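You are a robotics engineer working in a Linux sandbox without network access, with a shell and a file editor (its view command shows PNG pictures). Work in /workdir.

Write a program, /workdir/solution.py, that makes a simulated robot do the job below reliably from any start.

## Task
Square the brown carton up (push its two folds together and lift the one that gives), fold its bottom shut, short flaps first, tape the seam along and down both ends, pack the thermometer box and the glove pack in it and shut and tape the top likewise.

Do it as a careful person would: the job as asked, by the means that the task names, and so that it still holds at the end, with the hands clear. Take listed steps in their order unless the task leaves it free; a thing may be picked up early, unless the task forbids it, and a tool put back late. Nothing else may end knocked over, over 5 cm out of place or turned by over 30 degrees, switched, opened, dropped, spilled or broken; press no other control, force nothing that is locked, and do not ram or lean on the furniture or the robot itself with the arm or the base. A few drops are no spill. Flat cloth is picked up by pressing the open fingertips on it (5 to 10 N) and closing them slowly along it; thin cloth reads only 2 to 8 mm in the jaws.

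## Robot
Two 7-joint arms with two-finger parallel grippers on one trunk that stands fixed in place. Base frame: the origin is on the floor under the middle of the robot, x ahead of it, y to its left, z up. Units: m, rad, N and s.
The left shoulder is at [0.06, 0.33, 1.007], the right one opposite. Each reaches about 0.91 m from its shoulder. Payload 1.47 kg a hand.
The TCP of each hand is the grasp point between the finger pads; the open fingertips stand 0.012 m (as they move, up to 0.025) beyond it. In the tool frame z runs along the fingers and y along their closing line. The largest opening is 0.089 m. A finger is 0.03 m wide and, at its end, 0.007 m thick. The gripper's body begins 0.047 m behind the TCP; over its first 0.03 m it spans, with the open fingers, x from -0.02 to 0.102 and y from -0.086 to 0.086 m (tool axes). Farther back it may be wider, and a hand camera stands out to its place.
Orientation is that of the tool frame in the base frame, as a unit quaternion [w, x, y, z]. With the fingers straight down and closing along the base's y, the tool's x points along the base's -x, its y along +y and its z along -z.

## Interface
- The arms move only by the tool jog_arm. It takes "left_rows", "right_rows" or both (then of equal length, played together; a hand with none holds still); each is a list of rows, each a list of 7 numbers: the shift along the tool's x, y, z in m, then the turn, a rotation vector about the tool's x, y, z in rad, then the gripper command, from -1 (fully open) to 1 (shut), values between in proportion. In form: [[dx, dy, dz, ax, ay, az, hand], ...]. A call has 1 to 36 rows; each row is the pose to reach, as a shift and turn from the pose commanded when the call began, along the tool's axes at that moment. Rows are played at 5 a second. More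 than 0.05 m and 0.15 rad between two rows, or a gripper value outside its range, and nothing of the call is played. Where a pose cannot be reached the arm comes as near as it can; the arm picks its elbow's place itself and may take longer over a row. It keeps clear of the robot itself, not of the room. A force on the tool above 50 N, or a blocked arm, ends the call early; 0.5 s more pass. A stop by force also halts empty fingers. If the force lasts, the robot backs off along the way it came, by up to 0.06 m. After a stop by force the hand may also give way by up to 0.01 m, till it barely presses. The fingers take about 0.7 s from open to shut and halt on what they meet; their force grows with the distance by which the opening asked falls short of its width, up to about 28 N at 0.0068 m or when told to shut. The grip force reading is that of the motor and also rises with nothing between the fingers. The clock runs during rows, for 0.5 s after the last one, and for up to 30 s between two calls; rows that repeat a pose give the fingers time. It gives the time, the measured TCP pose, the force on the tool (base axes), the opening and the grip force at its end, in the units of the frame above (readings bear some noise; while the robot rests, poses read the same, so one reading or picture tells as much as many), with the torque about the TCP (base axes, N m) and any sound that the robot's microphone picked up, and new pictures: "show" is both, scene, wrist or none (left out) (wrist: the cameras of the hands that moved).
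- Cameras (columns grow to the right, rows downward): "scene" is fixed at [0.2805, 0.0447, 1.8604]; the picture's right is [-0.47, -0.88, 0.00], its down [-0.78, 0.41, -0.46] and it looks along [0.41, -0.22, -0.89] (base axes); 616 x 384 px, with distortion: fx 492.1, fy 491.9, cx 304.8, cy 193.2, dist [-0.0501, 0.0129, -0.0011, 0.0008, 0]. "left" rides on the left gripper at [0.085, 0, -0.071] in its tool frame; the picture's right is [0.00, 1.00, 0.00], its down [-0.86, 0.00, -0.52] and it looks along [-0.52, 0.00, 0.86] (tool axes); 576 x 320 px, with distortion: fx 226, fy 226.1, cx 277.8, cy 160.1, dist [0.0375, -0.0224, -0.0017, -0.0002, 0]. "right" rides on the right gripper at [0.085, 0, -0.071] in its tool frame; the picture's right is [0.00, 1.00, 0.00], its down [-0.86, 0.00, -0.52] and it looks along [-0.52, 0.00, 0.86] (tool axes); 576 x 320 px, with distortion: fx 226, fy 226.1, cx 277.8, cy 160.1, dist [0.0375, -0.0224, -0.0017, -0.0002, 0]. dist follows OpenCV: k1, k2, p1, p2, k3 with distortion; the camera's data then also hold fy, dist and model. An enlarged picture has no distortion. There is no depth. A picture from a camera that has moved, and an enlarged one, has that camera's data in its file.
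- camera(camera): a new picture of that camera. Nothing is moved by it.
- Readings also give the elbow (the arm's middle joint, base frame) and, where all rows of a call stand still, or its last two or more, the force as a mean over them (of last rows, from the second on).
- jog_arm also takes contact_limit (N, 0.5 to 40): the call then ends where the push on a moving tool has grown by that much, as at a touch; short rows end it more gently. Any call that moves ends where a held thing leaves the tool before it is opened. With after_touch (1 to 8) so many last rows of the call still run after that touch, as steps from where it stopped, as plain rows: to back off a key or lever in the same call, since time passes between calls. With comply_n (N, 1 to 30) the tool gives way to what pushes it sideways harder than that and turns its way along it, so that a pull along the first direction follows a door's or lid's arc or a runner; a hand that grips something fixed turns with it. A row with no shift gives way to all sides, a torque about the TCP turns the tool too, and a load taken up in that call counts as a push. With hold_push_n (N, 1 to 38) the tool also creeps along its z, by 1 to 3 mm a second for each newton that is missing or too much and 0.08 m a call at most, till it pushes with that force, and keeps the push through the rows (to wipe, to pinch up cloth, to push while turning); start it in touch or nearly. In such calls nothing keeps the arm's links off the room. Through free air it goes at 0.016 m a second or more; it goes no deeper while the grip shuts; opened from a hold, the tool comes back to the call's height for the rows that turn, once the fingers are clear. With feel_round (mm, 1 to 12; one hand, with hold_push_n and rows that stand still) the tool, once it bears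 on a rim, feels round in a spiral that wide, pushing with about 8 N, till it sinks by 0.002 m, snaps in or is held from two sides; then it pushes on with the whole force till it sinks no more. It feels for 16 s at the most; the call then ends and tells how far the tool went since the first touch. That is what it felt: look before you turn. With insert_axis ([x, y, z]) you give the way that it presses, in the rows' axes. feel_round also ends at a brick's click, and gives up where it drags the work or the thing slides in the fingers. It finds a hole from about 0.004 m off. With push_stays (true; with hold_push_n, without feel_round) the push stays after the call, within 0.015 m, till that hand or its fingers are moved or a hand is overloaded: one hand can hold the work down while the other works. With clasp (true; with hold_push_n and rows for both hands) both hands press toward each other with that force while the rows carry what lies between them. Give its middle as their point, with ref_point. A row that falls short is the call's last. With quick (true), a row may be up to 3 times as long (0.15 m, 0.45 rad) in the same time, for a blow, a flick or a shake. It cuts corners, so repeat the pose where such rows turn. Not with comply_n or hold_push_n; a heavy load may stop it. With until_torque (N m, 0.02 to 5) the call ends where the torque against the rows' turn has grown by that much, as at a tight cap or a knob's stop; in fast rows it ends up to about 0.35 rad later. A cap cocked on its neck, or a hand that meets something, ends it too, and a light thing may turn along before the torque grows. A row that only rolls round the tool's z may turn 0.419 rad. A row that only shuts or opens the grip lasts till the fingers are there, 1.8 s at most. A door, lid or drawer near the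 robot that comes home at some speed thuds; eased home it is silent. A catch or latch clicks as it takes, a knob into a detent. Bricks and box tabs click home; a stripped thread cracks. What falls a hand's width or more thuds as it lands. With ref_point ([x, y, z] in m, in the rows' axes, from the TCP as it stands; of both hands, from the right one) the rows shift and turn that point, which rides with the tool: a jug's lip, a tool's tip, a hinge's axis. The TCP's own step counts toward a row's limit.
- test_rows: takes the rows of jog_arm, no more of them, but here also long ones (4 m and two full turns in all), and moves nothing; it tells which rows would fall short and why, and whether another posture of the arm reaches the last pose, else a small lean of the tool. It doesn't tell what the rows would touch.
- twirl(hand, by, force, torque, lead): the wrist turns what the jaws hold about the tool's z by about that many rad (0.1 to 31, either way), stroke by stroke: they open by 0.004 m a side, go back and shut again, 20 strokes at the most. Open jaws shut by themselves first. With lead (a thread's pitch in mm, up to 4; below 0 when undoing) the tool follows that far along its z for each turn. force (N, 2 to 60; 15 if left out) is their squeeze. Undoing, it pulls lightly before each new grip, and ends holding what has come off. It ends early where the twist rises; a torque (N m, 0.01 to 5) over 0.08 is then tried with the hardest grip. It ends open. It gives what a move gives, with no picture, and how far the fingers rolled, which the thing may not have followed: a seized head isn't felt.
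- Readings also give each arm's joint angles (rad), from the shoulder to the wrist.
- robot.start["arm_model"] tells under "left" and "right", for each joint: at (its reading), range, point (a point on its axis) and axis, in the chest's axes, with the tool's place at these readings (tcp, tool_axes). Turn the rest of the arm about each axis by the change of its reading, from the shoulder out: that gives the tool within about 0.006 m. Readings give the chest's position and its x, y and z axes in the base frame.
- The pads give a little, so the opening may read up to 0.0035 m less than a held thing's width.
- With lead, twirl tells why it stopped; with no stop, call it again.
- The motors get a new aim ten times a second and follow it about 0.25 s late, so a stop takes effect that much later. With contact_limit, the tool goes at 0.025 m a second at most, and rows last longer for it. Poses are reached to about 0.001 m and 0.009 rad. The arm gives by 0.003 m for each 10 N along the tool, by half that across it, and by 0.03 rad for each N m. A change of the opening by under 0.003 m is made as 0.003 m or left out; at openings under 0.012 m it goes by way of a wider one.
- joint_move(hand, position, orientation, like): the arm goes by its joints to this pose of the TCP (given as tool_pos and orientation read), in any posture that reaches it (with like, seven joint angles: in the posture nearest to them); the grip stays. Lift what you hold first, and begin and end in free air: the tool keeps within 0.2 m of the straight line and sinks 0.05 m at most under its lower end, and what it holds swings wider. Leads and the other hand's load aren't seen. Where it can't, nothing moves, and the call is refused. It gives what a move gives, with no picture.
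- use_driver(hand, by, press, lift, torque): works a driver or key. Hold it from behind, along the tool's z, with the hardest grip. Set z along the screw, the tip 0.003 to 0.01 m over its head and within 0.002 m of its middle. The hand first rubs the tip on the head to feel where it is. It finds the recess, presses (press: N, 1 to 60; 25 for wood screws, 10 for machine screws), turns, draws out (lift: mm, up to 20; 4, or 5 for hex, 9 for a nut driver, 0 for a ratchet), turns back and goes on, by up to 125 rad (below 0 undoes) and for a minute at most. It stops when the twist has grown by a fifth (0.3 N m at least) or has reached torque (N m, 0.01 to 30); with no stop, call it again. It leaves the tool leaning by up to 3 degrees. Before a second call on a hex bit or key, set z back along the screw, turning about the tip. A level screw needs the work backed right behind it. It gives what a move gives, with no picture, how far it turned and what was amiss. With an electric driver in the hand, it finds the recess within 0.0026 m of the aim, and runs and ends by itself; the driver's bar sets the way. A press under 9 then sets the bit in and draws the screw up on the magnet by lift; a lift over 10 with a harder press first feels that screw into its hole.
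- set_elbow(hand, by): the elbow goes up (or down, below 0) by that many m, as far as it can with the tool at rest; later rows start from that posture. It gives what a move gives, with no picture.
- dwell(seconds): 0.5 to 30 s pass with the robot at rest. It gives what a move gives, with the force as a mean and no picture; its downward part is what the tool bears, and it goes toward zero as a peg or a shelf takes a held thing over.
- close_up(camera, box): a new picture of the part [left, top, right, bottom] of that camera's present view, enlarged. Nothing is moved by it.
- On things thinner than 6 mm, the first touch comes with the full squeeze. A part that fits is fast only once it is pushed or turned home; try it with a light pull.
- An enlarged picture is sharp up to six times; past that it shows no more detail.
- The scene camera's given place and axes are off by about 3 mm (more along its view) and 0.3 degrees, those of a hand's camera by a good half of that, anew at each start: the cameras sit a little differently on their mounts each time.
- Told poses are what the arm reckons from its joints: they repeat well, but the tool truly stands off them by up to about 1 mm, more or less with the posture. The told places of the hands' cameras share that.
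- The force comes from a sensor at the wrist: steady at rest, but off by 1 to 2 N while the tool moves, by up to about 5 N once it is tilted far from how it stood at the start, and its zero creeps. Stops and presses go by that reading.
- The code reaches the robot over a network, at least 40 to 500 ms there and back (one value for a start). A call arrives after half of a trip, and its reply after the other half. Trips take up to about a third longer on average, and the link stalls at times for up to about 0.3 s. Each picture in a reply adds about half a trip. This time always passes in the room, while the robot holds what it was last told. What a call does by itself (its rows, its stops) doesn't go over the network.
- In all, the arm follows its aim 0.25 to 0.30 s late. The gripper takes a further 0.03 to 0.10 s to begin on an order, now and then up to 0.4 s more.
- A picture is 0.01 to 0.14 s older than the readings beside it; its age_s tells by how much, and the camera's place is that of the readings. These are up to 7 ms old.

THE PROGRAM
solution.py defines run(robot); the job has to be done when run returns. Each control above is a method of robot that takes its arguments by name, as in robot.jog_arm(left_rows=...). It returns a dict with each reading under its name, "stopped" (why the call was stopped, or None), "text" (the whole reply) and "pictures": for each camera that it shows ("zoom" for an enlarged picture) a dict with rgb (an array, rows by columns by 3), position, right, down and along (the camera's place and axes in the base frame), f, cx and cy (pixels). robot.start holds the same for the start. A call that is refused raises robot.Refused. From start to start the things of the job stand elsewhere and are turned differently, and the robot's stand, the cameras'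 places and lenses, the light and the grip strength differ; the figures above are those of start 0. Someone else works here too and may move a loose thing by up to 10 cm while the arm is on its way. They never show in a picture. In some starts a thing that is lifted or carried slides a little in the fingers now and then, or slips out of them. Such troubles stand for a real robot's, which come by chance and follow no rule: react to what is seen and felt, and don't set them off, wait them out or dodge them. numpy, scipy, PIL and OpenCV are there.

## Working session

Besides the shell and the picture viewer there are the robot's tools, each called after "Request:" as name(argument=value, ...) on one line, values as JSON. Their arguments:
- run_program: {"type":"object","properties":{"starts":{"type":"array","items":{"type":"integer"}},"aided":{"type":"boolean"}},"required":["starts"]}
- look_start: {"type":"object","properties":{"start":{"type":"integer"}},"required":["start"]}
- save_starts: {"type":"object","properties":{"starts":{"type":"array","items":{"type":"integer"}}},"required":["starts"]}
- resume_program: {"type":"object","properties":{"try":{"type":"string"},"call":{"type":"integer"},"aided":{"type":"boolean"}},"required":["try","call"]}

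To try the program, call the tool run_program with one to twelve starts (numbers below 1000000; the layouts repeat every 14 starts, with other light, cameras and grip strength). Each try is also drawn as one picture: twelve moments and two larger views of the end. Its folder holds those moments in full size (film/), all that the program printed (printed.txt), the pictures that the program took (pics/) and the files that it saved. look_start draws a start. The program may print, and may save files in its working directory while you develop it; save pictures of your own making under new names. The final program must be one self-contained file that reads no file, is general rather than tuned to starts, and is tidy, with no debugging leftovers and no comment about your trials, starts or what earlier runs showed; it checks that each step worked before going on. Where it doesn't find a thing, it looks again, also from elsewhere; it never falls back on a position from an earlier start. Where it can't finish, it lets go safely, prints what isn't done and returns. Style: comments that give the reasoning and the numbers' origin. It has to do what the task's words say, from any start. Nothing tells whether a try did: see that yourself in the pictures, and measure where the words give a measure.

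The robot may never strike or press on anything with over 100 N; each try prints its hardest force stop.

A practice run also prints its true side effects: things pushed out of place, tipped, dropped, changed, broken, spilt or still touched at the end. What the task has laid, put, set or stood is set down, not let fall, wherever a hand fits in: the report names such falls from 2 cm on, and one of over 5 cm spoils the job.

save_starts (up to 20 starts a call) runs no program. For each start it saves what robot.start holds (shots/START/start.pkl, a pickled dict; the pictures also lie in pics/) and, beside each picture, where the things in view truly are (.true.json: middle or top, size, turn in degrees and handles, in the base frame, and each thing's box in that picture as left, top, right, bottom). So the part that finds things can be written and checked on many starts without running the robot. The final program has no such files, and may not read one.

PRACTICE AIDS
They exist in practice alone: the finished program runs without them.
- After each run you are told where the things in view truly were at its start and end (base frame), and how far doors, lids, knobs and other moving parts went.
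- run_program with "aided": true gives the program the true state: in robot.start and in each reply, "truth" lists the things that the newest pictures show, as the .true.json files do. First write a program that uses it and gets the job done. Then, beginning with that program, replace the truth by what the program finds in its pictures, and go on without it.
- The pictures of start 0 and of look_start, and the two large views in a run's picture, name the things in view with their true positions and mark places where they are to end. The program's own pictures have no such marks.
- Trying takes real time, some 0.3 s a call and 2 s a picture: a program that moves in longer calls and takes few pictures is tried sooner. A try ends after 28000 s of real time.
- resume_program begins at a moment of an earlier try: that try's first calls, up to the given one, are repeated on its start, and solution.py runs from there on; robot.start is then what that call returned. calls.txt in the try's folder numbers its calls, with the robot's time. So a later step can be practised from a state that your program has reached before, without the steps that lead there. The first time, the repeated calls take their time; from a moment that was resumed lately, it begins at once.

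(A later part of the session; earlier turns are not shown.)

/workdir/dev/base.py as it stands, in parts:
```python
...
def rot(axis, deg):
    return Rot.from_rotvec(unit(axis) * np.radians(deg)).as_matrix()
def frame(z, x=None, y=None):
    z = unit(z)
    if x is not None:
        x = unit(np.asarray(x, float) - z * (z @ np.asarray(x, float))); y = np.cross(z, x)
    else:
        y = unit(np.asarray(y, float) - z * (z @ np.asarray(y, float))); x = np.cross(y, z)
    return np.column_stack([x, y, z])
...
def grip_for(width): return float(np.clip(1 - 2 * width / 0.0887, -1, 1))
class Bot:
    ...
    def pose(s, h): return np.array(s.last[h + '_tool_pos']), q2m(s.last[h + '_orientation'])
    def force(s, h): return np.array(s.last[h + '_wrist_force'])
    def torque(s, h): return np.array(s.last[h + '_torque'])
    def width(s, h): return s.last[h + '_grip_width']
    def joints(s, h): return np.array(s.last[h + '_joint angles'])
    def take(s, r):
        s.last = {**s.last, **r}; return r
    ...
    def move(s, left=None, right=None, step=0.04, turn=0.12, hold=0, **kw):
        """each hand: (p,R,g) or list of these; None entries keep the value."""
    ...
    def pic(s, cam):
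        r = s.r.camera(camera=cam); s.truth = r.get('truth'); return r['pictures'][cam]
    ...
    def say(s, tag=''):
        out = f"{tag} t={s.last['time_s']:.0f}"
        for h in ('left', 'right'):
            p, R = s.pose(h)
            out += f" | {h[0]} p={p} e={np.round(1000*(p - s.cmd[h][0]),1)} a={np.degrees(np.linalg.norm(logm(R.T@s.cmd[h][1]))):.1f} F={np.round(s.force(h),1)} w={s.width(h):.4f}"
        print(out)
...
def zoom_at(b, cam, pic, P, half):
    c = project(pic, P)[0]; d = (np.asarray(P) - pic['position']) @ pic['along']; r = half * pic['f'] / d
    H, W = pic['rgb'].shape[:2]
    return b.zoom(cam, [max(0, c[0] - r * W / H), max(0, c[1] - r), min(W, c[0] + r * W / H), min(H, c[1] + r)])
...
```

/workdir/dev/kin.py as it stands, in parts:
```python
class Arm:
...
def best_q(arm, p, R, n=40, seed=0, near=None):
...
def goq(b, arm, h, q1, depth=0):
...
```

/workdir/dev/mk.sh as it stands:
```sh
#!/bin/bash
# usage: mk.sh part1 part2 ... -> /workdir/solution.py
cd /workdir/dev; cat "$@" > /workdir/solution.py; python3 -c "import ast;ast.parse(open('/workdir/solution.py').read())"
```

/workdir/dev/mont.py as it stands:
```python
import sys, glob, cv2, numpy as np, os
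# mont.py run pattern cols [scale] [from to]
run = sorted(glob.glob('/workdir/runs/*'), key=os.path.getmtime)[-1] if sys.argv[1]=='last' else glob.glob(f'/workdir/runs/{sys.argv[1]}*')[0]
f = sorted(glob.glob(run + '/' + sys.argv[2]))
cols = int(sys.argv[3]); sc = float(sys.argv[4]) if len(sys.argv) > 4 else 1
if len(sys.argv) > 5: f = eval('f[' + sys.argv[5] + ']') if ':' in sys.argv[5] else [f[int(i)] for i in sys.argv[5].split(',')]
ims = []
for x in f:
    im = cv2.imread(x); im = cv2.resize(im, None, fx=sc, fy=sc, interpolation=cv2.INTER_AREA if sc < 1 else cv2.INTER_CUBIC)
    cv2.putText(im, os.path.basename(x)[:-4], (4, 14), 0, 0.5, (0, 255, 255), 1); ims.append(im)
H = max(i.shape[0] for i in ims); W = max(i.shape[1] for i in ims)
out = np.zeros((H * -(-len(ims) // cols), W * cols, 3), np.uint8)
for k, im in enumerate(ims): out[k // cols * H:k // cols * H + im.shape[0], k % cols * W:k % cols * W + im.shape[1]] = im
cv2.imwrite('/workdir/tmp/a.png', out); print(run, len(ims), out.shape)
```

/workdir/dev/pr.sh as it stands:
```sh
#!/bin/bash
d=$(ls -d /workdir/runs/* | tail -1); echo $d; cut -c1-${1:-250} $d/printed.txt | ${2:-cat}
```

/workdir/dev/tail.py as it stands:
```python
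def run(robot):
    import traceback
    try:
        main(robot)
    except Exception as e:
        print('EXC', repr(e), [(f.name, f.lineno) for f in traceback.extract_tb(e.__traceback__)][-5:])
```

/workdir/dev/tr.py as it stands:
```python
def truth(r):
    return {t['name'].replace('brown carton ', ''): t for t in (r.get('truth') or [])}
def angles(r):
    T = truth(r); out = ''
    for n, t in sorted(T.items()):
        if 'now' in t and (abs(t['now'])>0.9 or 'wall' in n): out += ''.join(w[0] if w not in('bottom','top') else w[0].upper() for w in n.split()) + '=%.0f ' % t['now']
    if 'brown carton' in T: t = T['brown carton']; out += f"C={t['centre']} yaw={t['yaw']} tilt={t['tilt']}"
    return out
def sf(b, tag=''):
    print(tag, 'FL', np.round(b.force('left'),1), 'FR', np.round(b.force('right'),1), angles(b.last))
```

Request:
resume_program(try="010_start6", call=22, aided=true)

```text
start 6: the program ran to its end; ended at 56 s after 11 calls; force stops 0; side effects: pc carton is still touched; pc carton right is still touched; pc carton back is still touched; pc carton left is still touched; picture: runs/011_start6/film.png
truly, at the start (base frame, m): brown carton middle [0.618, -0.161, 0.722], turned -89.0 degrees; thermometer box middle [0.674, 0.044, 0.74], turned -2.0 degrees; brown carton inside top [0.574, -0.162, 0.793], turned -89.0 degrees; glove pack middle [0.681, 0.152, 0.739], turned 1.0 degrees; brown carton back bottom flap middle [0.535, -0.302, 0.731], turned to 0.0 degrees (shut 90.0, open 0.0); brown carton front bottom flap middle [0.532, -0.163, 0.722], turned to 0.0 degrees (shut 90.0, open 0.0); brown carton left bottom flap middle [0.535, -0.127, 0.728], turned to 0.0 degrees (shut 90.0, open 0.0); pleated filter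 middle [0.65, 0.25, 0.731], turned 180.0 degrees; brown carton back wall middle [0.621, -0.301, 0.731], turned to 178.0 degrees (shut 90.0, open 0.0); brown carton left wall middle [0.617, -0.126, 0.728], turned to 2.0 degrees (shut 90.0, open 0.0); pleated filter middle [0.65, 0.335, 0.731], turned 180.0 degrees; filter cover middle [0.745, 0.243, 0.732], turned 180.0 degrees; brown carton left top flap middle [0.7, -0.124, 0.728], turned to 0.0 degrees (shut 90.0, open 0.0)
truly, at the end (base frame, m): brown carton middle [0.623, -0.151, 0.729], turned -90.0 degrees; thermometer box middle [0.674, 0.044, 0.74], turned -2.0 degrees; brown carton inside top [0.578, -0.146, 0.801], turned -90.0 degrees; glove pack middle [0.681, 0.152, 0.739], turned 1.0 degrees; brown carton left wall middle [0.623, -0.116, 0.733], turned to 2.0 degrees (shut 90.0, open 0.0); brown carton right wall middle [0.622, -0.326, 0.744], turned to 2.0 degrees (shut 90.0, open 0.0); brown carton left bottom flap middle [0.54, -0.116, 0.733], turned to 0.0 degrees (shut 90.0, open 0.0); brown carton left top flap middle [0.705, -0.116, 0.733], turned to 0.0 degrees (shut 90.0, open 0.0); brown carton right bottom flap middle [0.54, -0.326, 0.744], turned to -0.0 degrees (shut 90.0, open 0.0); brown carton right top flap middle [0.705, -0.326, 0.744], turned to -0.0 degrees (shut 90.0, open 0.0); brown carton back wall middle [0.622, -0.29, 0.748], turned to 178.0 degrees (shut 90.0, open 0.0); brown carton front bottom flap middle [0.536, -0.151, 0.729], turned to -0.0 degrees (shut 90.0, open 0.0); brown carton front top flap middle [0.709, -0.152, 0.729], turned to -0.0 degrees (shut 90.0, open 0.0); brown carton back bottom flap middle [0.536, -0.29, 0.748], turned to 0.0 degrees (shut 90.0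, open 0.0); brown carton back top flap middle [0.709, -0.291, 0.748], turned to 0.0 degrees (shut 90.0, open 0.0); red tape gun middle [0.717, -0.617, 0.749], turned 21.0 degrees
truly, parts that move: brown carton back bottom flap turns from 90 (shut) to 0 (open) degrees: 0 at the start, 0 to 0 on the way, 0 at the end; brown carton front bottom flap turns from 90 (shut) to 0 (open) degrees: 0 at the start, 0 to 0 on the way, -0 at the end; brown carton left bottom flap turns from 90 (shut) to 0 (open) degrees: 0 at the start, 0 to 0 on the way, 0 at the end; brown carton back wall turns from 90 (shut) to 0 (open) degrees: 178 at the start, 178 to 178 on the way, 178 at the end; brown carton left wall turns from 90 (shut) to 0 (open) degrees: 2 at the start, 2 to 2 on the way, 2 at the end; brown carton left top flap turns from 90 (shut) to 0 (open) degrees: 0 at the start, 0 to 0 on the way, 0 at the end; brown carton front top flap turns from 90 (shut) to 0 (open) degrees: 0 at the start, 0 to 0 on the way, -0 at the end; brown carton back top flap turns from 90 (shut) to 0 (open) degrees: 0 at the start, 0 to 0 on the way, 0 at the end
0 FL [-2.5 13.1  3.8] FR [  0.8 -14.3   0.6] bw=178 lw=2 C=[0.62, -0.151, 0.728] yaw=-89.0 tilt=4
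    [array([0.1, 2.9, 0. ]), array([-0.3, -2.9,  0.7])]
1 FL [-3.9 17.2  5.3] FR [  0.7 -17.6   1.1] bw=178 lw=2 C=[0.62, -0.15, 0.729] yaw=-89.0 tilt=4
    [array([ 0.4,  6. , -0.2]), array([ 0.5, -5.5,  1.7])]
2 FL [-5.7 21.4  7.4] FR [  1.  -20.4   1.1] bw=178 lw=2 C=[0.62, -0.151, 0.729] yaw=-90.0 tilt=4
    [array([ 1.2,  8.7, -0.2]), array([-0.3, -8.5,  1.7])]
3 FL [-6.5 25.4  8.6] FR [  1.  -23.6   1.3] bw=178 lw=2 C=[0.621, -0.151, 0.729] yaw=-90.0 tilt=4
    [array([ 1.7, 11.5, -0.2]), array([ -0.1, -11.5,   2.1])]
4 FL [-7.1 28.9  9.4] FR [  0.9 -26.9   1.6] bw=178 lw=2 C=[0.621, -0.151, 0.729] yaw=-90.0 tilt=4
    [array([ 2.1, 14.3, -0.4]), array([  0.2, -14.4,   2.5])]
5 FL [-7.7 32.6 10.6] FR [  1.2 -30.3   1.9] bw=178 lw=2 C=[0.622, -0.151, 0.729] yaw=-90.0 tilt=4
    [array([ 3.2, 16.7, -0.4]), array([  0.2, -17.6,   2.6])]
6 FL [-8.4 36.2 11.9] FR [  0.9 -33.7   2.1] bw=178 lw=2 C=[0.622, -0.151, 0.729] yaw=-90.0 tilt=4
    [array([ 3.4, 19.5, -0.2]), array([  0.1, -20.8,   3.4])]
7 FL [-9.3 39.1 13. ] FR [  1.  -37.1   2.7] bw=178 lw=2 C=[0.623, -0.151, 0.729] yaw=-90.0 tilt=4
    [array([ 4. , 22.2, -0.2]), array([  0. , -23.9,   3.5])]
```

```bash
cd /workdir/dev; python3 mont.py last 'pics/*.png' 3 1 -3:
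```

```text
/workdir/runs/011_start6 3 (384, 1848, 3)
```

View /workdir/tmp/a.png

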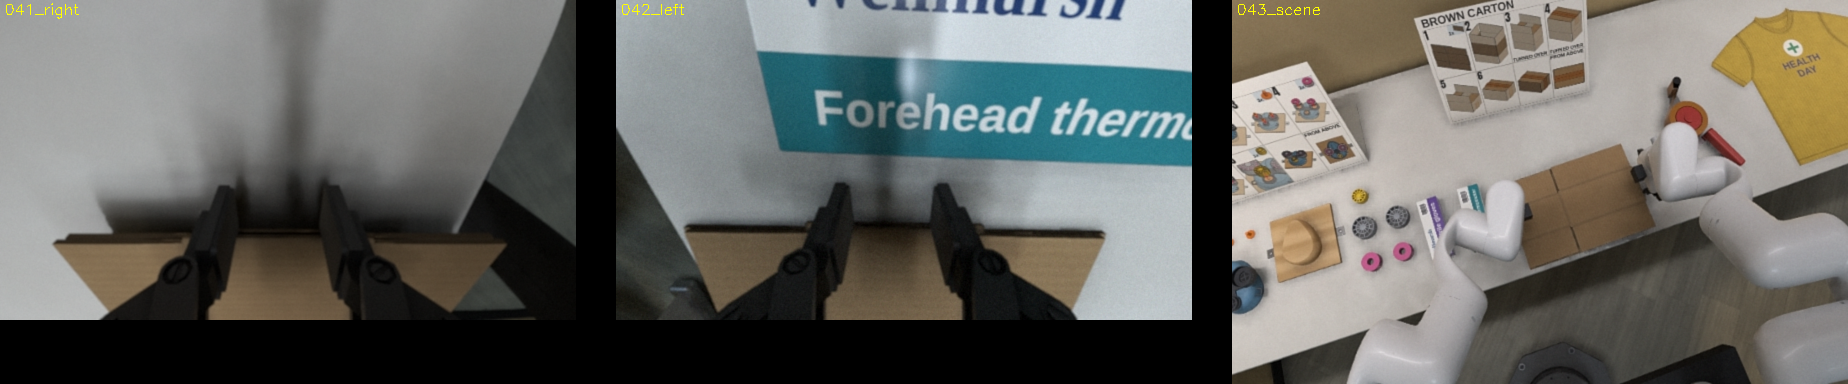

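```bash
cd /workdir/dev; cat > e3.py <<'E'
def wall(b):
    T = truth(b.last)
    for n in ('left wall','right wall'):
        if n in T: return T[n]['now']
    return 180-T['back wall']['now'] if 'back wall' in T else -1
def main(robot):
    b = Bot(robot); A = {h:Arm(robot.start, h) for h in ('left','right')}
    g = grip_for(0.045); first=True
    lead = np.array([-0.016, 0, 0.023])
    t = truth(robot.start)['brown carton']; C = np.array(t['centre']); C[2] = 0.72
    u = rot(Z, t['yaw']) @ X
    for tl, zl, tr, zr in ((5,0.0035,13,0.0092),(5,0.0035,13,0.0105),(5,0.0045,8,0.008),(-4,0.001,13,0.0095)):
        RL = frame(-Z*np.cos(np.radians(tl)) + u*np.sin(np.radians(tl)), x=-u)
        RR = frame(-Z*np.cos(np.radians(tr)) - u*np.sin(np.radians(tr)), x=u)
        pL = C - 0.105*u - 0.008*u + zl*Z - RL@lead
        pR = C + 0.245*u + 0.008*u + zr*Z - RR@lead
        if first:
            for h, p, R in (('left', pL, RL), ('right', pR, RR)):
                q = best_q(A[h], p + 0.15*Z, R); goq(b, A[h], h, q)
            first=False
        b.move(left=(pL+0.02*Z, RL, g), right=(pR+0.02*Z, RR, g))
        b.move(left=(pL,), right=(pR,))
        b.move(left=(pL+0.011*u,), right=(pR-0.011*u,), step=0.003, hold=2)
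        def rep():
            print(np.round([b.force('left')@u,b.force('left')[2],b.force('right')@u,b.force('right')[2]],1), np.round([1000*((b.pose(h)[0]+b.pose(h)[1]@lead)[2]-0.72) for h in ('left','right')],1), wall(b))
        print('trial',tl,zl,tr,zr); rep()
        b.move(left=(b.cmd['left'][0]+0.003*u+0.006*Z,), right=(b.cmd['right'][0]-0.003*u+0.006*Z,), step=0.002, hold=2); rep()
        for k in range(4):
            b.move(right=(b.cmd['right'][0]-0.004*u,), left=(b.cmd['left'][0]+0.004*u,), step=0.002, hold=2); rep()
            if wall(b)>4: break
        if wall(b)>4: break
        b.move(left=(b.cmd['left'][0]-0.005*Z,), right=(b.cmd['right'][0]-0.005*Z,), step=0.002)
        b.move(left=(pL,), right=(pR,), step=0.005)
    b.pic('right'); b.pic('left'); b.pic('scene')
E
./mk.sh base.py kin.py tr.py e3.py tail.py
```

```text
(no output)
```

Request:
run_program(starts=[6], aided=true)

```text
start 6: the program ran to its end; ended at 23 s after 11 calls; force stops 0; side effects: pc carton is still touched; pc carton back is still touched; pc carton left is still touched; picture: runs/012_start6/film.png
truly, at the start (base frame, m): brown carton middle [0.618, -0.161, 0.722], turned -89.0 degrees; thermometer box middle [0.674, 0.044, 0.74], turned -2.0 degrees; brown carton inside top [0.574, -0.162, 0.793], turned -89.0 degrees; glove pack middle [0.681, 0.152, 0.739], turned 1.0 degrees; brown carton back bottom flap middle [0.535, -0.302, 0.731], turned to 0.0 degrees (shut 90.0, open 0.0); brown carton front bottom flap middle [0.532, -0.163, 0.722], turned to 0.0 degrees (shut 90.0, open 0.0); brown carton left bottom flap middle [0.535, -0.127, 0.728], turned to 0.0 degrees (shut 90.0, open 0.0); pleated filter middle [0.65, 0.25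, 0.731], turned 180.0 degrees; brown carton back wall middle [0.621, -0.301, 0.731], turned to 178.0 degrees (shut 90.0, open 0.0); brown carton left wall middle [0.617, -0.126, 0.728], turned to 2.0 degrees (shut 90.0, open 0.0); pleated filter middle [0.65, 0.335, 0.731], turned 180.0 degrees; filter cover middle [0.745, 0.243, 0.732], turned 180.0 degrees; brown carton left top flap middle [0.7, -0.124, 0.728], turned to 0.0 degrees (shut 90.0, open 0.0)
truly, at the end (base frame, m): brown carton middle [0.619, -0.161, 0.722], turned -89.0 degrees; thermometer box middle [0.674, 0.044, 0.74], turned -2.0 degrees; brown carton inside top [0.575, -0.162, 0.794], turned -89.0 degrees; glove pack middle [0.681, 0.152, 0.739], turned 1.0 degrees; brown carton left wall middle [0.619, -0.126, 0.732], turned to 4.8 degrees (shut 90.0, open 0.0); brown carton right wall middle [0.621, -0.336, 0.728], turned to 4.8 degrees (shut 90.0, open 0.0); brown carton left bottom flap middle [0.536, -0.127, 0.732], turned to 0.0 degrees (shut 90.0, open 0.0); brown carton left top flap middle [0.701, -0.125, 0.732], turned to 0.0 degrees (shut 90.0, open 0.0); brown carton right bottom flap middle [0.539, -0.337, 0.727], turned to -0.0 degrees (shut 90.0, open 0.0); brown carton right top flap middle [0.704, -0.335, 0.728], turned to -0.0 degrees (shut 90.0, open 0.0); brown carton back wall middle [0.621, -0.301, 0.737], turned to 175.2 degrees (shut 90.0, open 0.0); brown carton front bottom flap middle [0.533, -0.162, 0.722], turned to 0.0 degrees (shut 90.0, open 0.0); brown carton front top flap middle [0.706, -0.16, 0.722], turned to 0.0 degrees (shut 90.0, open 0.0); brown carton back bottom flap middle [0.535, -0.302, 0.737], turned to 0.0 degrees (shut 90.0, open 0.0); brown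 carton back top flap middle [0.707, -0.3, 0.737], turned to 0.0 degrees (shut 90.0, open 0.0); red tape gun middle [0.717, -0.617, 0.749], turned 21.0 degrees
truly, parts that move: brown carton back bottom flap turns from 90 (shut) to 0 (open) degrees: 0 at the start, 0 to 0 on the way, 0 at the end; brown carton front bottom flap turns from 90 (shut) to 0 (open) degrees: 0 at the start, 0 to 0 on the way, 0 at the end; brown carton left bottom flap turns from 90 (shut) to 0 (open) degrees: 0 at the start, 0 to 0 on the way, 0 at the end; brown carton back wall turns from 90 (shut) to 0 (open) degrees: 178 at the start, 175.2 to 178 on the way, 175.2 at the end; brown carton left wall turns from 90 (shut) to 0 (open) degrees: 2 at the start, 2 to 4.8 on the way, 4.8 at the end; brown carton left top flap turns from 90 (shut) to 0 (open) degrees: 0 at the start, 0 to 0 on the way, 0 at the end; brown carton front top flap turns from 90 (shut) to 0 (open) degrees: 0 at the start, 0 to 0 on the way, 0 at the end; brown carton back top flap turns from 90 (shut) to 0 (open) degrees: 0 at the start, 0 to 0 on the way, 0 at the end
trial 5 0.0035 13 0.0092
[-2.6  2.2  2.6  0. ] [ 3.9 10.1] 2.0
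[-6.  -0.9  6.4 -0.5] [ 6.7 15.2] 2.0
[-10.1  -0.9  10.1  -0.5] [ 6.  15.8] 2.2
[-13.9  -0.6  13.9   0.3] [ 4.1 16.6] 4.8
```

```bash
cd /workdir/dev; cat > e4.py <<'E'
def wall(b):
    T = truth(b.last)
    for n in ('left wall','right wall'):
        if n in T: return T[n]['now']
    return 180-T['back wall']['now'] if 'back wall' in T else -1
def main(robot):
    b = Bot(robot)
    u = rot(Z, -89) @ X; lead = np.array([-0.016, 0, 0.023])
    def rep(tag):
        print(tag, np.round([b.force('left')@u,b.force('left')[2],b.force('right')@u,b.force('right')[2]],1), np.round([1000*((b.pose(h)[0]+b.pose(h)[1]@lead)[2]-0.72) for h in ('left','right')],1), wall(b), angles(b.last))
    p0 = b.cmd['right'][0]; l0=b.cmd['left'][0]; a0=4.8; RR=b.cmd['right'][1]; g=b.grip['right']
    arc = lambda k: 0.14*(np.cos(np.radians(k))*u + np.sin(np.radians(k))*Z)
    for a, rel in ((8,0.002),(12,0.004),(20,0.006),(30,0.007),(45,0.007),(60,0.007),(75,0.007),(90,0.007)):
        b.move(right=[(p0+arc(k)-arc(4.8)+rel*u,) for k in np.linspace(a0,a,5)[1:]], left=(l0-rel*u-0.003*Z,), hold=2); rep(a); a0=a
    b.pic('scene'); b.pic('right'); b.pic('left')
    for a in (80,70,60,50,40):
        b.move(right=[(p0+arc(k)-arc(4.8)+(rel+0.004)*u,) for k in np.linspace(a0,a,3)[1:]], hold=2); rep(a); a0=a
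    b.take(robot.dwell(seconds=10)); rep('wait')
E
./mk.sh base.py kin.py tr.py e4.py tail.py
```

```text
(no output)
```

Request:
resume_program(try="012_start6", call=11, aided=true)

```text
start 6: the program ran to its end; ended at 61 s after 17 calls; force stops 0; side effects: none; picture: runs/013_start6/film.png
truly, at the start (base frame, m): brown carton middle [0.618, -0.161, 0.722], turned -89.0 degrees; thermometer box middle [0.674, 0.044, 0.74], turned -2.0 degrees; brown carton inside top [0.574, -0.162, 0.793], turned -89.0 degrees; glove pack middle [0.681, 0.152, 0.739], turned 1.0 degrees; brown carton back bottom flap middle [0.535, -0.302, 0.731], turned to 0.0 degrees (shut 90.0, open 0.0); brown carton front bottom flap middle [0.532, -0.163, 0.722], turned to 0.0 degrees (shut 90.0, open 0.0); brown carton left bottom flap middle [0.535, -0.127, 0.728], turned to 0.0 degrees (shut 90.0, open 0.0); pleated filter middle [0.65, 0.25, 0.731], turned 180.0 degrees; brown carton back wall middle [0.621, -0.301, 0.731], turned to 178.0 degrees (shut 90.0, open 0.0); brown carton left wall middle [0.617, -0.126, 0.728], turned to 2.0 degrees (shut 90.0, open 0.0); pleated filter middle [0.65, 0.335, 0.731], turned 180.0 degrees; filter cover middle [0.745, 0.243, 0.732], turned 180.0 degrees; brown carton left top flap middle [0.7, -0.124, 0.728], turned to 0.0 degrees (shut 90.0, open 0.0)
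truly, at the end (base frame, m): brown carton middle [0.619, -0.165, 0.722], turned -89.0 degrees; thermometer box middle [0.674, 0.044, 0.74], turned -2.0 degrees; brown carton inside top [0.574, -0.166, 0.793], turned -89.0 degrees; glove pack middle [0.681, 0.152, 0.739], turned 1.0 degrees; brown carton left wall middle [0.618, -0.107, 0.776], turned to 46.7 degrees (shut 90.0, open 0.0); brown carton right wall middle [0.622, -0.32, 0.773], turned to 46.7 degrees (shut 90.0, open 0.0); brown carton left bottom flap middle [0.535, -0.109, 0.776], turned to 0.0 degrees (shut 90.0, open 0.0); brown carton left top flap middle [0.7, -0.105, 0.776], turned to 0.0 degrees (shut 90.0, open 0.0); brown carton right bottom flap middle [0.54, -0.321, 0.773], turned to -0.0 degrees (shut 90.0, open 0.0); brown carton right top flap middle [0.705, -0.318, 0.773], turned to -0.0 degrees (shut 90.0, open 0.0); brown carton back wall middle [0.621, -0.261, 0.827], turned to 133.3 degrees (shut 90.0, open 0.0); brown carton front bottom flap middle [0.533, -0.167, 0.722], turned to 0.1 degrees (shut 90.0, open 0.0); brown carton front top flap middle [0.705, -0.164, 0.722], turned to 0.1 degrees (shut 90.0, open 0.0); brown carton back bottom flap middle [0.535, -0.263, 0.827], turned to 0.0 degrees (shut 90.0, open 0.0); brown carton back top flap middle [0.707, -0.259, 0.827], turned to 0.0 degrees (shut 90.0, open 0.0); red tape gun middle [0.717, -0.617, 0.749], turned 21.0 degrees
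truly, parts that move: brown carton back bottom flap turns from 90 (shut) to 0 (open) degrees: 0 at the start, 0 to 0 on the way, 0 at the end; brown carton front bottom flap turns from 90 (shut) to 0 (open) degrees: 0 at the start, 0 to 0.1 on the way, 0.1 at the end; brown carton left bottom flap turns from 90 (shut) to 0 (open) degrees: 0 at the start, 0 to 0 on the way, 0 at the end; brown carton back wall turns from 90 (shut) to 0 (open) degrees: 178 at the start, 80.8 to 178 on the way, 133.3 at the end; brown carton left wall turns from 90 (shut) to 0 (open) degrees: 2 at the start, 2 to 99.2 on the way, 46.7 at the end; brown carton left top flap turns from 90 (shut) to 0 (open) degrees: 0 at the start, 0 to 0 on the way, 0 at the end; brown carton front top flap turns from 90 (shut) to 0 (open) degrees: 0 at the start, 0 to 0.1 on the way, 0.1 at the end; brown carton back top flap turns from 90 (shut) to 0 (open) degrees: 0 at the start, 0 to 0 on the way, 0 at the end
8 [-12.4   1.2  12.3   0.1] [ 3.9 23.8] 7.7 bw=172 lw=8 C=[0.619, -0.161, 0.722] yaw=-89.0 tilt=0
12 [-10.2   1.1  10.9   0.2] [ 3.8 33.2] 9.1 bw=171 lw=9 C=[0.62, -0.161, 0.724] yaw=-89.0 tilt=1
20 [-9.2  0.7 10.6  0.8] [ 3.9 52.1] 9.1 bw=171 lw=9 C=[0.619, -0.16, 0.729] yaw=-89.0 tilt=4
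30 [-10.2   0.9  10.6   1.6] [ 3.5 75.6] 15.5 bw=164 lw=16 C=[0.619, -0.158, 0.732] yaw=-89.0 tilt=6
45 [-6.4 -0.5  5.4  2.4] [  3.8 104.7] 45.6 bw=134 lw=46 C=[0.619, -0.162, 0.722] yaw=-89.0 tilt=0
60 [-4.4 -0.7  3.5  2.4] [  3.7 127.6] 62.5 bw=118 lw=62 C=[0.618, -0.164, 0.722] yaw=-89.0 tilt=0
75 [-8.8  0.3  8.5  0.3] [  4.4 140.5] 75.6 bw=104 lw=76 C=[0.619, -0.165, 0.723] yaw=-90.0 tilt=0
90 [-20.1   1.3  20.8   0.6] [  5.4 146. ] 99.1 bw=81 lw=99 C=[0.622, -0.199, 0.725] yaw=-90.0 tilt=0
80 [-7.  -0.3  6.8  2.4] [  4.8 144.3] 95.3 bw=85 lw=95 rw=95 C=[0.619, -0.204, 0.722] yaw=-89.0 tilt=0
70 [-0.2  0.   1.6  8.2] [  6.3 143.3] 87.5 bw=92 lw=88 rw=88 C=[0.621, -0.203, 0.722] yaw=-89.0 tilt=0
60 [-0.2  0.   5.3 17.9] [  6.5 139. ] 76.6 bw=103 lw=77 rw=77 C=[0.621, -0.203, 0.722] yaw=-89.0 tilt=0
STOP stopped in row 4 (right hand): the held thing left the tool; the comma
50 [-0.6 -0.1  1.1  0.8] [  5.9 113.7] 51.6 bw=128 lw=52 rw=52 C=[0.619, -0.165, 0.722] yaw=-89.0 tilt=0
40 [ 0.2 -0.1  0.3 -0.2] [ 5.9 94.4] 46.7 bw=133 lw=47 rw=47 C=[0.619, -0.165, 0.722] yaw=-89.0 tilt=0
wait [-0.1 -0.1  0.2 -0.1] [ 5.9 94.6] 46.7 bw=133 lw=47 rw=47 C=[0.619, -0.165, 0.722] yaw=-89.0 tilt=0
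```

```bash
cd /workdir
cd dev; cat > gun.py <<'E'
BETA = np.radians(35)
G_TCP = np.array([0.045, 0, 0.005])
G_R = frame([np.sin(BETA), 0, -np.cos(BETA)], x=X)   # tool axes in gun frame
ROLLER = np.array([0.2352, -0.0326, 0.0])
def gun_R(s, theta):
    th = np.radians(theta); a = -(s*np.cos(th) + Z*np.sin(th)); c = -np.cross(s, Z)
    return np.column_stack([a, np.cross(c, a), c])
def gun_pose(p, s, theta):
    Rg = gun_R(s, theta)
    return np.asarray(p) + Rg @ (G_TCP - ROLLER), Rg @ G_R
def roller_of(b):
    p, R = b.pose('right'); return p + R @ G_R.T @ (ROLLER - G_TCP)
def find(b, name):
    return truth(b.last).get(name)
E
cat > e5.py <<'E'
def main(robot):
    b = Bot(robot); A = {h:Arm(robot.start, h) for h in ('left','right')}
    t = find(b,'red tape gun'); H = np.array(t['handles'][0]); Rg = rot(Z, t['yaw'])
    p, R = H + Rg@G_TCP, Rg@G_R
    RL = frame([0.3,-0.5,-1], x=[0.5,-1,0.5]); pL = np.array([0.66,-0.1,0.76])
    goq(b,A['left'],'left',best_q(A['left'],pL+0.1*Z,RL)); b.move(left=(pL,RL,1))
    goq(b, A['right'], 'right', best_q(A['right'], p+0.12*Z, R))
    b.move(right=(p,R,grip_for(0.05))); b.move(right=(p,R,1), hold=4); b.say('grip'); b.pic('right')
    b.move(right=(p+0.1*Z,), step=0.02, hold=3); print(b.force('right'), b.torque('right'), find(b,'red tape gun'))
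    b.move(right=(p+0.25*Z,))
    s=-X; P=np.array([0.74,-0.3,0.733+0.012])
    b.move(right=gun_pose(P+0.04*Z, s, 70), hold=3); b.say('up'); print(b.joints('right'), b.torque('right'), find(b,'red tape gun'))
    b.move(left=(pL-0.03*Z,), contact_limit=4, step=0.002); b.move(left=(b.cmd['left'][0]-0.006*Z,))
    b.pic('right'); b.pic('left'); pic=b.pic('scene')
E
./mk.sh base.py kin.py tr.py gun.py e5.py tail.py;  python3 -c "
exec(open('off.py').read()); exec(open('gun.py').read())
for x in (0.74,0.6):
  for th in (30,70,120,150):
    p,R=gun_pose([x,-0.3,0.745],-X,th); print(x,th,p,best_q(A['right'],p,R))
"
```

```text
0.74 30 [ 0.5916 -0.305   0.8683] [-0.2742  0.4143 -0.082   2.1875  1.6     1.2503 -0.5609]
0.74 70 [ 0.7056 -0.305   0.9349] [-0.3045  0.6598  0.0628  1.4522  1.025   1.2879  0.6866]
0.74 120 [ 0.8633 -0.305   0.8934] None
0.74 150 [ 0.921  -0.305   0.8119] None
0.6 30 [ 0.4516 -0.305   0.8683] [-0.2883  0.1237 -0.2302  2.6229  1.4921  1.3183 -0.7162]
0.6 70 [ 0.5656 -0.305   0.9349] [-0.2098  0.2464 -0.1287  2.0536  1.0965  1.2891  0.4633]
0.6 120 [ 0.7233 -0.305   0.8934] None
0.6 150 [ 0.781  -0.305   0.8119] None
```

Request:
run_program(starts=[8], aided=true)

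```text
start 8: the program ran to its end; ended at 25 s after 14 calls; force stops 0; side effects: pc carton left is still touched; pc gun is still touched; picture: runs/014_start8/film.png
truly, at the start (base frame, m): brown carton middle [0.686, -0.155, 0.722], turned -102.0 degrees; thermometer box middle [0.79, 0.02, 0.74], turned 9.0 degrees; brown carton inside top [0.642, -0.146, 0.793], turned -102.0 degrees; glove pack middle [0.709, 0.128, 0.739], turned -3.0 degrees; brown carton back bottom flap middle [0.572, -0.274, 0.731], turned to 0.0 degrees (shut 90.0, open 0.0); brown carton back wall middle [0.657, -0.292, 0.731], turned to 178.0 degrees (shut 90.0, open 0.0); brown carton back top flap middle [0.741, -0.31, 0.731], turned to 0.0 degrees (shut 90.0, open 0.0); brown carton front bottom flap middle [0.601, -0.137, 0.722], turned to 0.0 degrees (shut 90.0, open 0.0); pleated filter middle [0.65, 0.25, 0.731], turned 180.0 degrees; brown carton left bottom flap middle [0.612, -0.104, 0.728], turned to 0.0 degrees (shut 90.0, open 0.0); brown carton left wall middle [0.693, -0.121, 0.728], turned to 2.0 degrees (shut 90.0, open 0.0); pleated filter middle [0.65, 0.335, 0.731], turned 180.0 degrees; red tape gun middle [0.736, -0.562, 0.749], turned -5.0 degrees; filter cover middle [0.745, 0.243, 0.732], turned 180.0 degrees; brown carton front top flap middle [0.77, -0.173, 0.722], turned to 0.0 degrees (shut 90.0, open 0.0); brown carton left top flap middle [0.774, -0.138, 0.728], turned to 0.0 degrees (shut 90.0, open 0.0)
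truly, at the end (base frame, m): thermometer box middle [0.79, 0.02, 0.74], turned 9.0 degrees; brown carton inside top [0.643, -0.146, 0.793], turned -102.0 degrees; glove pack middle [0.709, 0.128, 0.739], turned -3.0 degrees; brown carton left wall middle [0.694, -0.121, 0.728], turned to 2.0 degrees (shut 90.0, open 0.0); brown carton left bottom flap middle [0.613, -0.104, 0.728], turned to 0.0 degrees (shut 90.0, open 0.0); red tape gun middle [0.739, -0.299, 0.936], turned 1.0 degrees; brown carton front bottom flap middle [0.602, -0.138, 0.722], turned to 0.0 degrees (shut 90.0, open 0.0); brown carton left top flap middle [0.774, -0.139, 0.728], turned to 0.0 degrees (shut 90.0, open 0.0); brown carton front top flap middle [0.771, -0.174, 0.722], turned to 0.0 degrees (shut 90.0, open 0.0); brown carton back wall middle [0.657, -0.293, 0.731], turned to 178.0 degrees (shut 90.0, open 0.0); brown carton back bottom flap middle [0.572, -0.274, 0.731], turned to 0.0 degrees (shut 90.0, open 0.0); brown carton back top flap middle [0.741, -0.311, 0.731], turned to 0.0 degrees (shut 90.0, open 0.0); pleated filter middle [0.65, 0.25, 0.731], turned 180.0 degrees; filter cover middle [0.745, 0.243, 0.732], turned 180.0 degrees; carton leaflet middle [1.029, -0.197, 0.853], turned -84.0 degrees; pleated filter middle [0.65, 0.335, 0.731], turned 180.0 degrees
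truly, parts that move: brown carton back bottom flap turns from 90 (shut) to 0 (open) degrees: 0 at the start, 0 to 0 on the way, 0 at the end; brown carton back wall turns from 90 (shut) to 0 (open) degrees: 178 at the start, 178 to 178 on the way, 178 at the end; brown carton back top flap turns from 90 (shut) to 0 (open) degrees: 0 at the start, 0 to 0 on the way, 0 at the end; brown carton front bottom flap turns from 90 (shut) to 0 (open) degrees: 0 at the start, 0 to 0 on the way, 0 at the end; brown carton left bottom flap turns from 90 (shut) to 0 (open) degrees: 0 at the start, 0 to 0 on the way, 0 at the end; brown carton left wall turns from 90 (shut) to 0 (open) degrees: 2 at the start, 2 to 2 on the way, 2 at the end; brown carton front top flap turns from 90 (shut) to 0 (open) degrees: 0 at the start, 0 to 0 on the way, 0 at the end; brown carton left top flap turns from 90 (shut) to 0 (open) degrees: 0 at the start, 0 to 0 on the way, 0 at the end
grip t=12 | l p=[ 0.6601 -0.0999  0.7601] e=[0.1 0.1 0.1] a=0.3 F=[ 0.7 -0.1  1. ] w=0.0000 | r p=[ 0.686  -0.5752  0.7539] e=[ 0.2 -0.3 -0.1] a=0.3 F=[-0.1  0.5  1.5] w=0.0220
[-0.5  0.3 -4.2] [-0.12  0.23 -0.01] {'name': 'red tape gun', 'centre': [0.736, -0.562, 0.849], 'size': [0.307, 0.125, 0.058], 'yaw': -5.0, 'tilt': 0, 'foot_top_z': [0.819, 0.879], 'handles': [[0.642, -0.571, 0.849]]}
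up t=21 | l p=[ 0.6602 -0.1     0.76  ] e=[0.2 0.  0. ] a=0.3 F=[ 0.7 -0.2  1.1] w=0.0000 | r p=[ 0.706  -0.3054  0.9756] e=[ 0.4 -0.4  0.7] a=0.2 F=[-0.2 -0.1 -4.1] w=0.0220
[-0.309  0.614  0.061  1.417  1.009  1.335  0.75 ] [-0.01  0.17 -0.02] {'name': 'red tape gun', 'centre': [0.739, -0.299, 0.936], 'size': [0.307, 0.125, 0.058], 'yaw': 1.0, 'tilt': 90, 'foot_top_z': [0.77, 1.101], 'handles': [[0.691, -0.3, 1.018]]}
STOP stopped in row 5 (left hand): the force on the tool changed by as much
```

```bash
cd /workdir/dev; python3 mont.py last 'pics/*.png' 2 1 3:
```

```text
/workdir/runs/014_start8 4 (768, 1232, 3)
```

View /workdir/tmp/a.png

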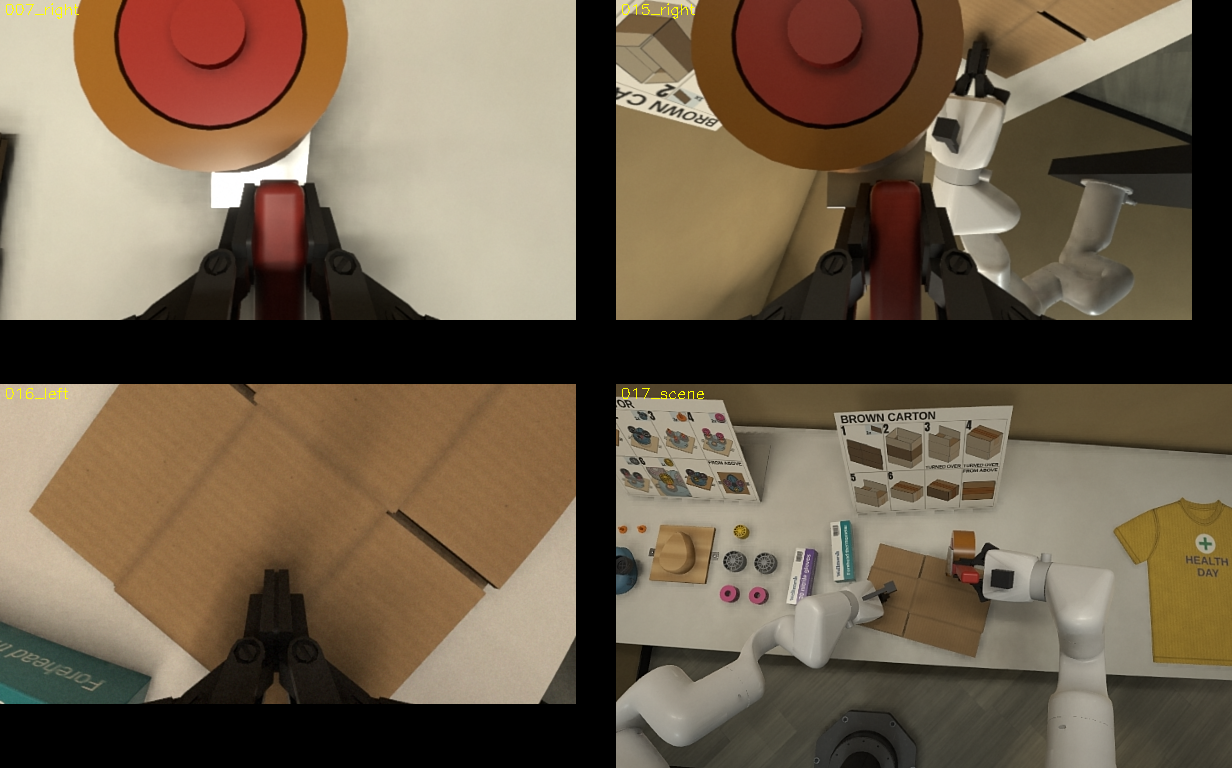

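```bash
cd /workdir/dev; cat > e6.py <<'E'
def main(robot):
    b = Bot(robot); b.grip={'left':1,'right':1}
    s=rot(Z,78)@X; P=np.array([0.655,-0.375,0.733+0.012])
    b.move(right=gun_pose(P+0.03*Z, s, 70), hold=3); F0=b.force('right'); print(b.joints('right'), F0)
    def rep(tag,r):
        d=roller_of(b)-P; F=b.force('right')-F0
        extra=[k for k in r if not k.startswith(('left','right','chest','time','stopped','text','truth','pictures'))]
        print(tag, 'pos %.1f %.1f'%(1000*d@s,1000*d[2]), 'F %.1f %.1f'%(F@s,F[2]), 'w %.4f'%b.width('right'), {k:r[k] for k in extra} if extra else '')
    for dz in (0.004,0.002,0,-0.002,-0.004,-0.006):
        r=b.move(right=gun_pose(P+dz*Z, s, 70), hold=2, step=0.005); rep(dz,r)
    for ds in (0.005,0.01,0.02,0.04,0.07,0.1):
        r=b.move(right=gun_pose(P+dz*Z+ds*s, s, 70), hold=2, step=0.005); rep(ds,r)
    pic=b.pic('scene'); zoom_at(b,'scene',pic,P+0.05*s,0.1)
    for th in (100,120,130,135,140,145,150,155):
        r=b.move(right=[gun_pose(P+dz*Z+ds*s, s, k) for k in np.linspace(th-(30 if th==100 else 20 if th==120 else 10 if th==130 else 5),th,6)[1:]], hold=2); rep(th,r)
    zoom_at(b,'scene',pic,P+0.05*s,0.1)
    for dz in (0,0.01,0.03):
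        r=b.move(right=gun_pose(P+dz*Z+ds*s, s, th), hold=2, step=0.005); rep(dz,r)
    zoom_at(b,'scene',pic,P+0.05*s,0.1)
    print(truth(b.last).keys())
E
./mk.sh base.py kin.py tr.py gun.py e6.py tail.py;  python3 -c "
exec(open('off.py').read()); exec(open('gun.py').read())
for y in (-0.375,-0.275):
  for th in (30,70,120,155):
    p,R=gun_pose([0.66,y,0.745],rot(Z,78)@X,th); print(y,th,p,best_q(A['right'],p,R))
"
```

```text
-0.375 30 [ 0.686  -0.2288  0.8683] [ 0.3898  0.6137  0.0889  1.8653 -1.6943  1.1655 -1.8296]
-0.375 70 [ 0.6623 -0.3403  0.9349] [ 0.0309  0.1932  0.0009  2.1374 -1.8839  0.4176 -1.3778]
-0.375 120 [ 0.6295 -0.4946  0.8934] [-0.3981  0.5227 -0.2309  2.2017 -0.9915 -0.852  -2.038 ]
-0.375 155 [ 0.6164 -0.556   0.7958] [-0.5938  0.6748 -0.0987  2.047   1.9933  1.1812  1.6289]
-0.275 30 [ 0.686  -0.1288  0.8683] [ 0.573   0.7527  0.0789  1.6317 -1.5357  1.2735 -1.9254]
-0.275 70 [ 0.6623 -0.2403  0.9349] [ 0.1922  0.2332  0.0821  2.0968 -1.6653  0.6011 -1.4534]
-0.275 120 [ 0.6295 -0.3946  0.8934] [-0.2071  0.4139 -0.1381  2.421  -0.6071 -0.8105 -2.2722]
-0.275 155 [ 0.6164 -0.456   0.7958] [-0.3057  1.0713 -0.3248  1.986  -0.8547 -1.4665 -1.663 ]
```

Request:
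resume_program(try="014_start8", call=14, aided=true)

```text
start 8: the program ran to its end; ended at 72 s after 28 calls; force stops 1, the hardest at 50 N; side effects: pc carton left is still touched; pc gun is still touched; picture: runs/015_start8/film.png
truly, at the start (base frame, m): brown carton middle [0.686, -0.155, 0.722], turned -102.0 degrees; thermometer box middle [0.79, 0.02, 0.74], turned 9.0 degrees; brown carton inside top [0.642, -0.146, 0.793], turned -102.0 degrees; glove pack middle [0.709, 0.128, 0.739], turned -3.0 degrees; brown carton back bottom flap middle [0.572, -0.274, 0.731], turned to 0.0 degrees (shut 90.0, open 0.0); brown carton back wall middle [0.657, -0.292, 0.731], turned to 178.0 degrees (shut 90.0, open 0.0); brown carton back top flap middle [0.741, -0.31, 0.731], turned to 0.0 degrees (shut 90.0, open 0.0); brown carton front bottom flap middle [0.601, -0.137, 0.722], turned to 0.0 degrees (shut 90.0, open 0.0); pleated filter middle [0.65, 0.25, 0.731], turned 180.0 degrees; brown carton left bottom flap middle [0.612, -0.104, 0.728], turned to 0.0 degrees (shut 90.0, open 0.0); brown carton left wall middle [0.693, -0.121, 0.728], turned to 2.0 degrees (shut 90.0, open 0.0); pleated filter middle [0.65, 0.335, 0.731], turned 180.0 degrees; red tape gun middle [0.736, -0.562, 0.749], turned -5.0 degrees; filter cover middle [0.745, 0.243, 0.732], turned 180.0 degrees; brown carton front top flap middle [0.77, -0.173, 0.722], turned to 0.0 degrees (shut 90.0, open 0.0); brown carton left top flap middle [0.774, -0.138, 0.728], turned to 0.0 degrees (shut 90.0, open 0.0)
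truly, at the end (base frame, m): brown carton middle [0.688, -0.155, 0.725], turned -103.0 degrees; thermometer box middle [0.79, 0.02, 0.74], turned 9.0 degrees; brown carton inside top [0.644, -0.148, 0.797], turned -103.0 degrees; glove pack middle [0.709, 0.128, 0.739], turned -3.0 degrees; brown carton left wall middle [0.695, -0.121, 0.733], turned to 2.0 degrees (shut 90.0, open 0.0); brown carton left bottom flap middle [0.615, -0.103, 0.733], turned to 0.0 degrees (shut 90.0, open 0.0); red tape gun middle [0.643, -0.43, 0.799], turned 79.0 degrees; brown carton front bottom flap middle [0.604, -0.137, 0.725], turned to 0.1 degrees (shut 90.0, open 0.0); brown carton left top flap middle [0.776, -0.139, 0.733], turned to 0.0 degrees (shut 90.0, open 0.0); brown carton front top flap middle [0.772, -0.174, 0.725], turned to 0.1 degrees (shut 90.0, open 0.0); brown carton right wall middle [0.649, -0.326, 0.722], turned to 2.0 degrees (shut 90.0, open 0.0); brown carton back wall middle [0.657, -0.292, 0.729], turned to 178.0 degrees (shut 90.0, open 0.0); brown carton back bottom flap middle [0.573, -0.273, 0.729], turned to 0.0 degrees (shut 90.0, open 0.0); brown carton back top flap middle [0.741, -0.311, 0.729], turned to 0.0 degrees (shut 90.0, open 0.0); pleated filter middle [0.65, 0.25, 0.731], turned 180.0 degrees; filter cover middle [0.745, 0.243, 0.732], turned 180.0 degrees
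truly, parts that move: brown carton back bottom flap turns from 90 (shut) to 0 (open) degrees: 0 at the start, 0 to 0 on the way, 0 at the end; brown carton back wall turns from 90 (shut) to 0 (open) degrees: 178 at the start, 178 to 178 on the way, 178 at the end; brown carton back top flap turns from 90 (shut) to 0 (open) degrees: 0 at the start, 0 to 0 on the way, 0 at the end; brown carton front bottom flap turns from 90 (shut) to 0 (open) degrees: 0 at the start, 0 to 0.1 on the way, 0.1 at the end; brown carton left bottom flap turns from 90 (shut) to 0 (open) degrees: 0 at the start, 0 to 0 on the way, 0 at the end; brown carton left wall turns from 90 (shut) to 0 (open) degrees: 2 at the start, 2 to 2 on the way, 2 at the end; brown carton front top flap turns from 90 (shut) to 0 (open) degrees: 0 at the start, 0 to 0.1 on the way, 0.1 at the end; brown carton left top flap turns from 90 (shut) to 0 (open) degrees: 0 at the start, 0 to 0 on the way, 0 at the end
[ 1.187  0.67  -1.222  1.834  3.081 -0.201  0.417] [-0.2  0.1 -4.2]
0.004 pos -0.6 5.7 F 0.2 5.7 w 0.0220 
0.002 pos -1.0 5.3 F 0.5 9.7 w 0.0220 
0 pos -0.9 4.6 F 0.5 10.8 w 0.0220 
-0.002 pos -1.1 3.8 F 0.6 12.0 w 0.0220 
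-0.004 pos -0.7 2.6 F 1.2 14.5 w 0.0220 
-0.006 pos -0.9 1.9 F 0.8 15.0 w 0.0220 
0.005 pos 0.1 1.3 F -0.4 15.2 w 0.0220 
0.01 pos 2.5 1.7 F -1.5 14.7 w 0.0220 
0.02 pos 11.8 2.2 F -1.6 14.8 w 0.0220 
0.04 pos 32.0 2.9 F -1.9 16.1 w 0.0224 
0.07 pos 62.1 4.0 F -1.3 17.6 w 0.0224 
0.1 pos 91.2 4.1 F -1.5 17.0 w 0.0224 
100 pos 106.4 3.2 F -0.6 14.4 w 0.0220 
120 pos 105.8 1.5 F 0.9 8.1 w 0.0224 
130 pos 103.5 2.2 F 0.2 11.7 w 0.0220 
135 pos 101.8 9.8 F -0.7 22.3 w 0.0220 
140 pos 98.4 20.9 F -5.2 34.1 w 0.0224 
145 pos 91.6 28.8 F -10.6 41.4 w 0.0236 
150 pos 85.8 34.7 F -15.7 48.6 w 0.0251 
STOP stopped in row 3 (right hand): the force on the tool passed its limit 
155 pos 87.6 42.9 F 2.7 9.5 w 0.0239 {'stops so far': '1, the hardest at 50 N'}
0 pos 101.1 11.6 F 3.0 18.2 w 0.0391 {'stops so far': '1, the hardest at 50 N'}
0.01 pos 100.2 13.1 F 2.8 11.4 w 0.0391 {'stops so far': '1, the hardest at 50 N'}
0.03 pos 95.4 22.8 F 1.1 4.2 w 0.0312 {'stops so far': '1, the hardest at 50 N'}
dict_keys(['brown carton', 'thermometer box', 'inside', 'glove pack', 'left wall', 'left bottom flap', 'red tape gun', 'front bottom flap', 'left top flap', 'front top flap', 'back wall', 'back bottom flap', 'back top flap', 'pleated filter', 'filter cover', 'carton leaflet'])
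```

```bash
cd /workdir/dev; python3 mont.py last 'pics/*.png' 2 1 -4:
```

```text
/workdir/runs/015_start8 4 (770, 1232, 3)
```

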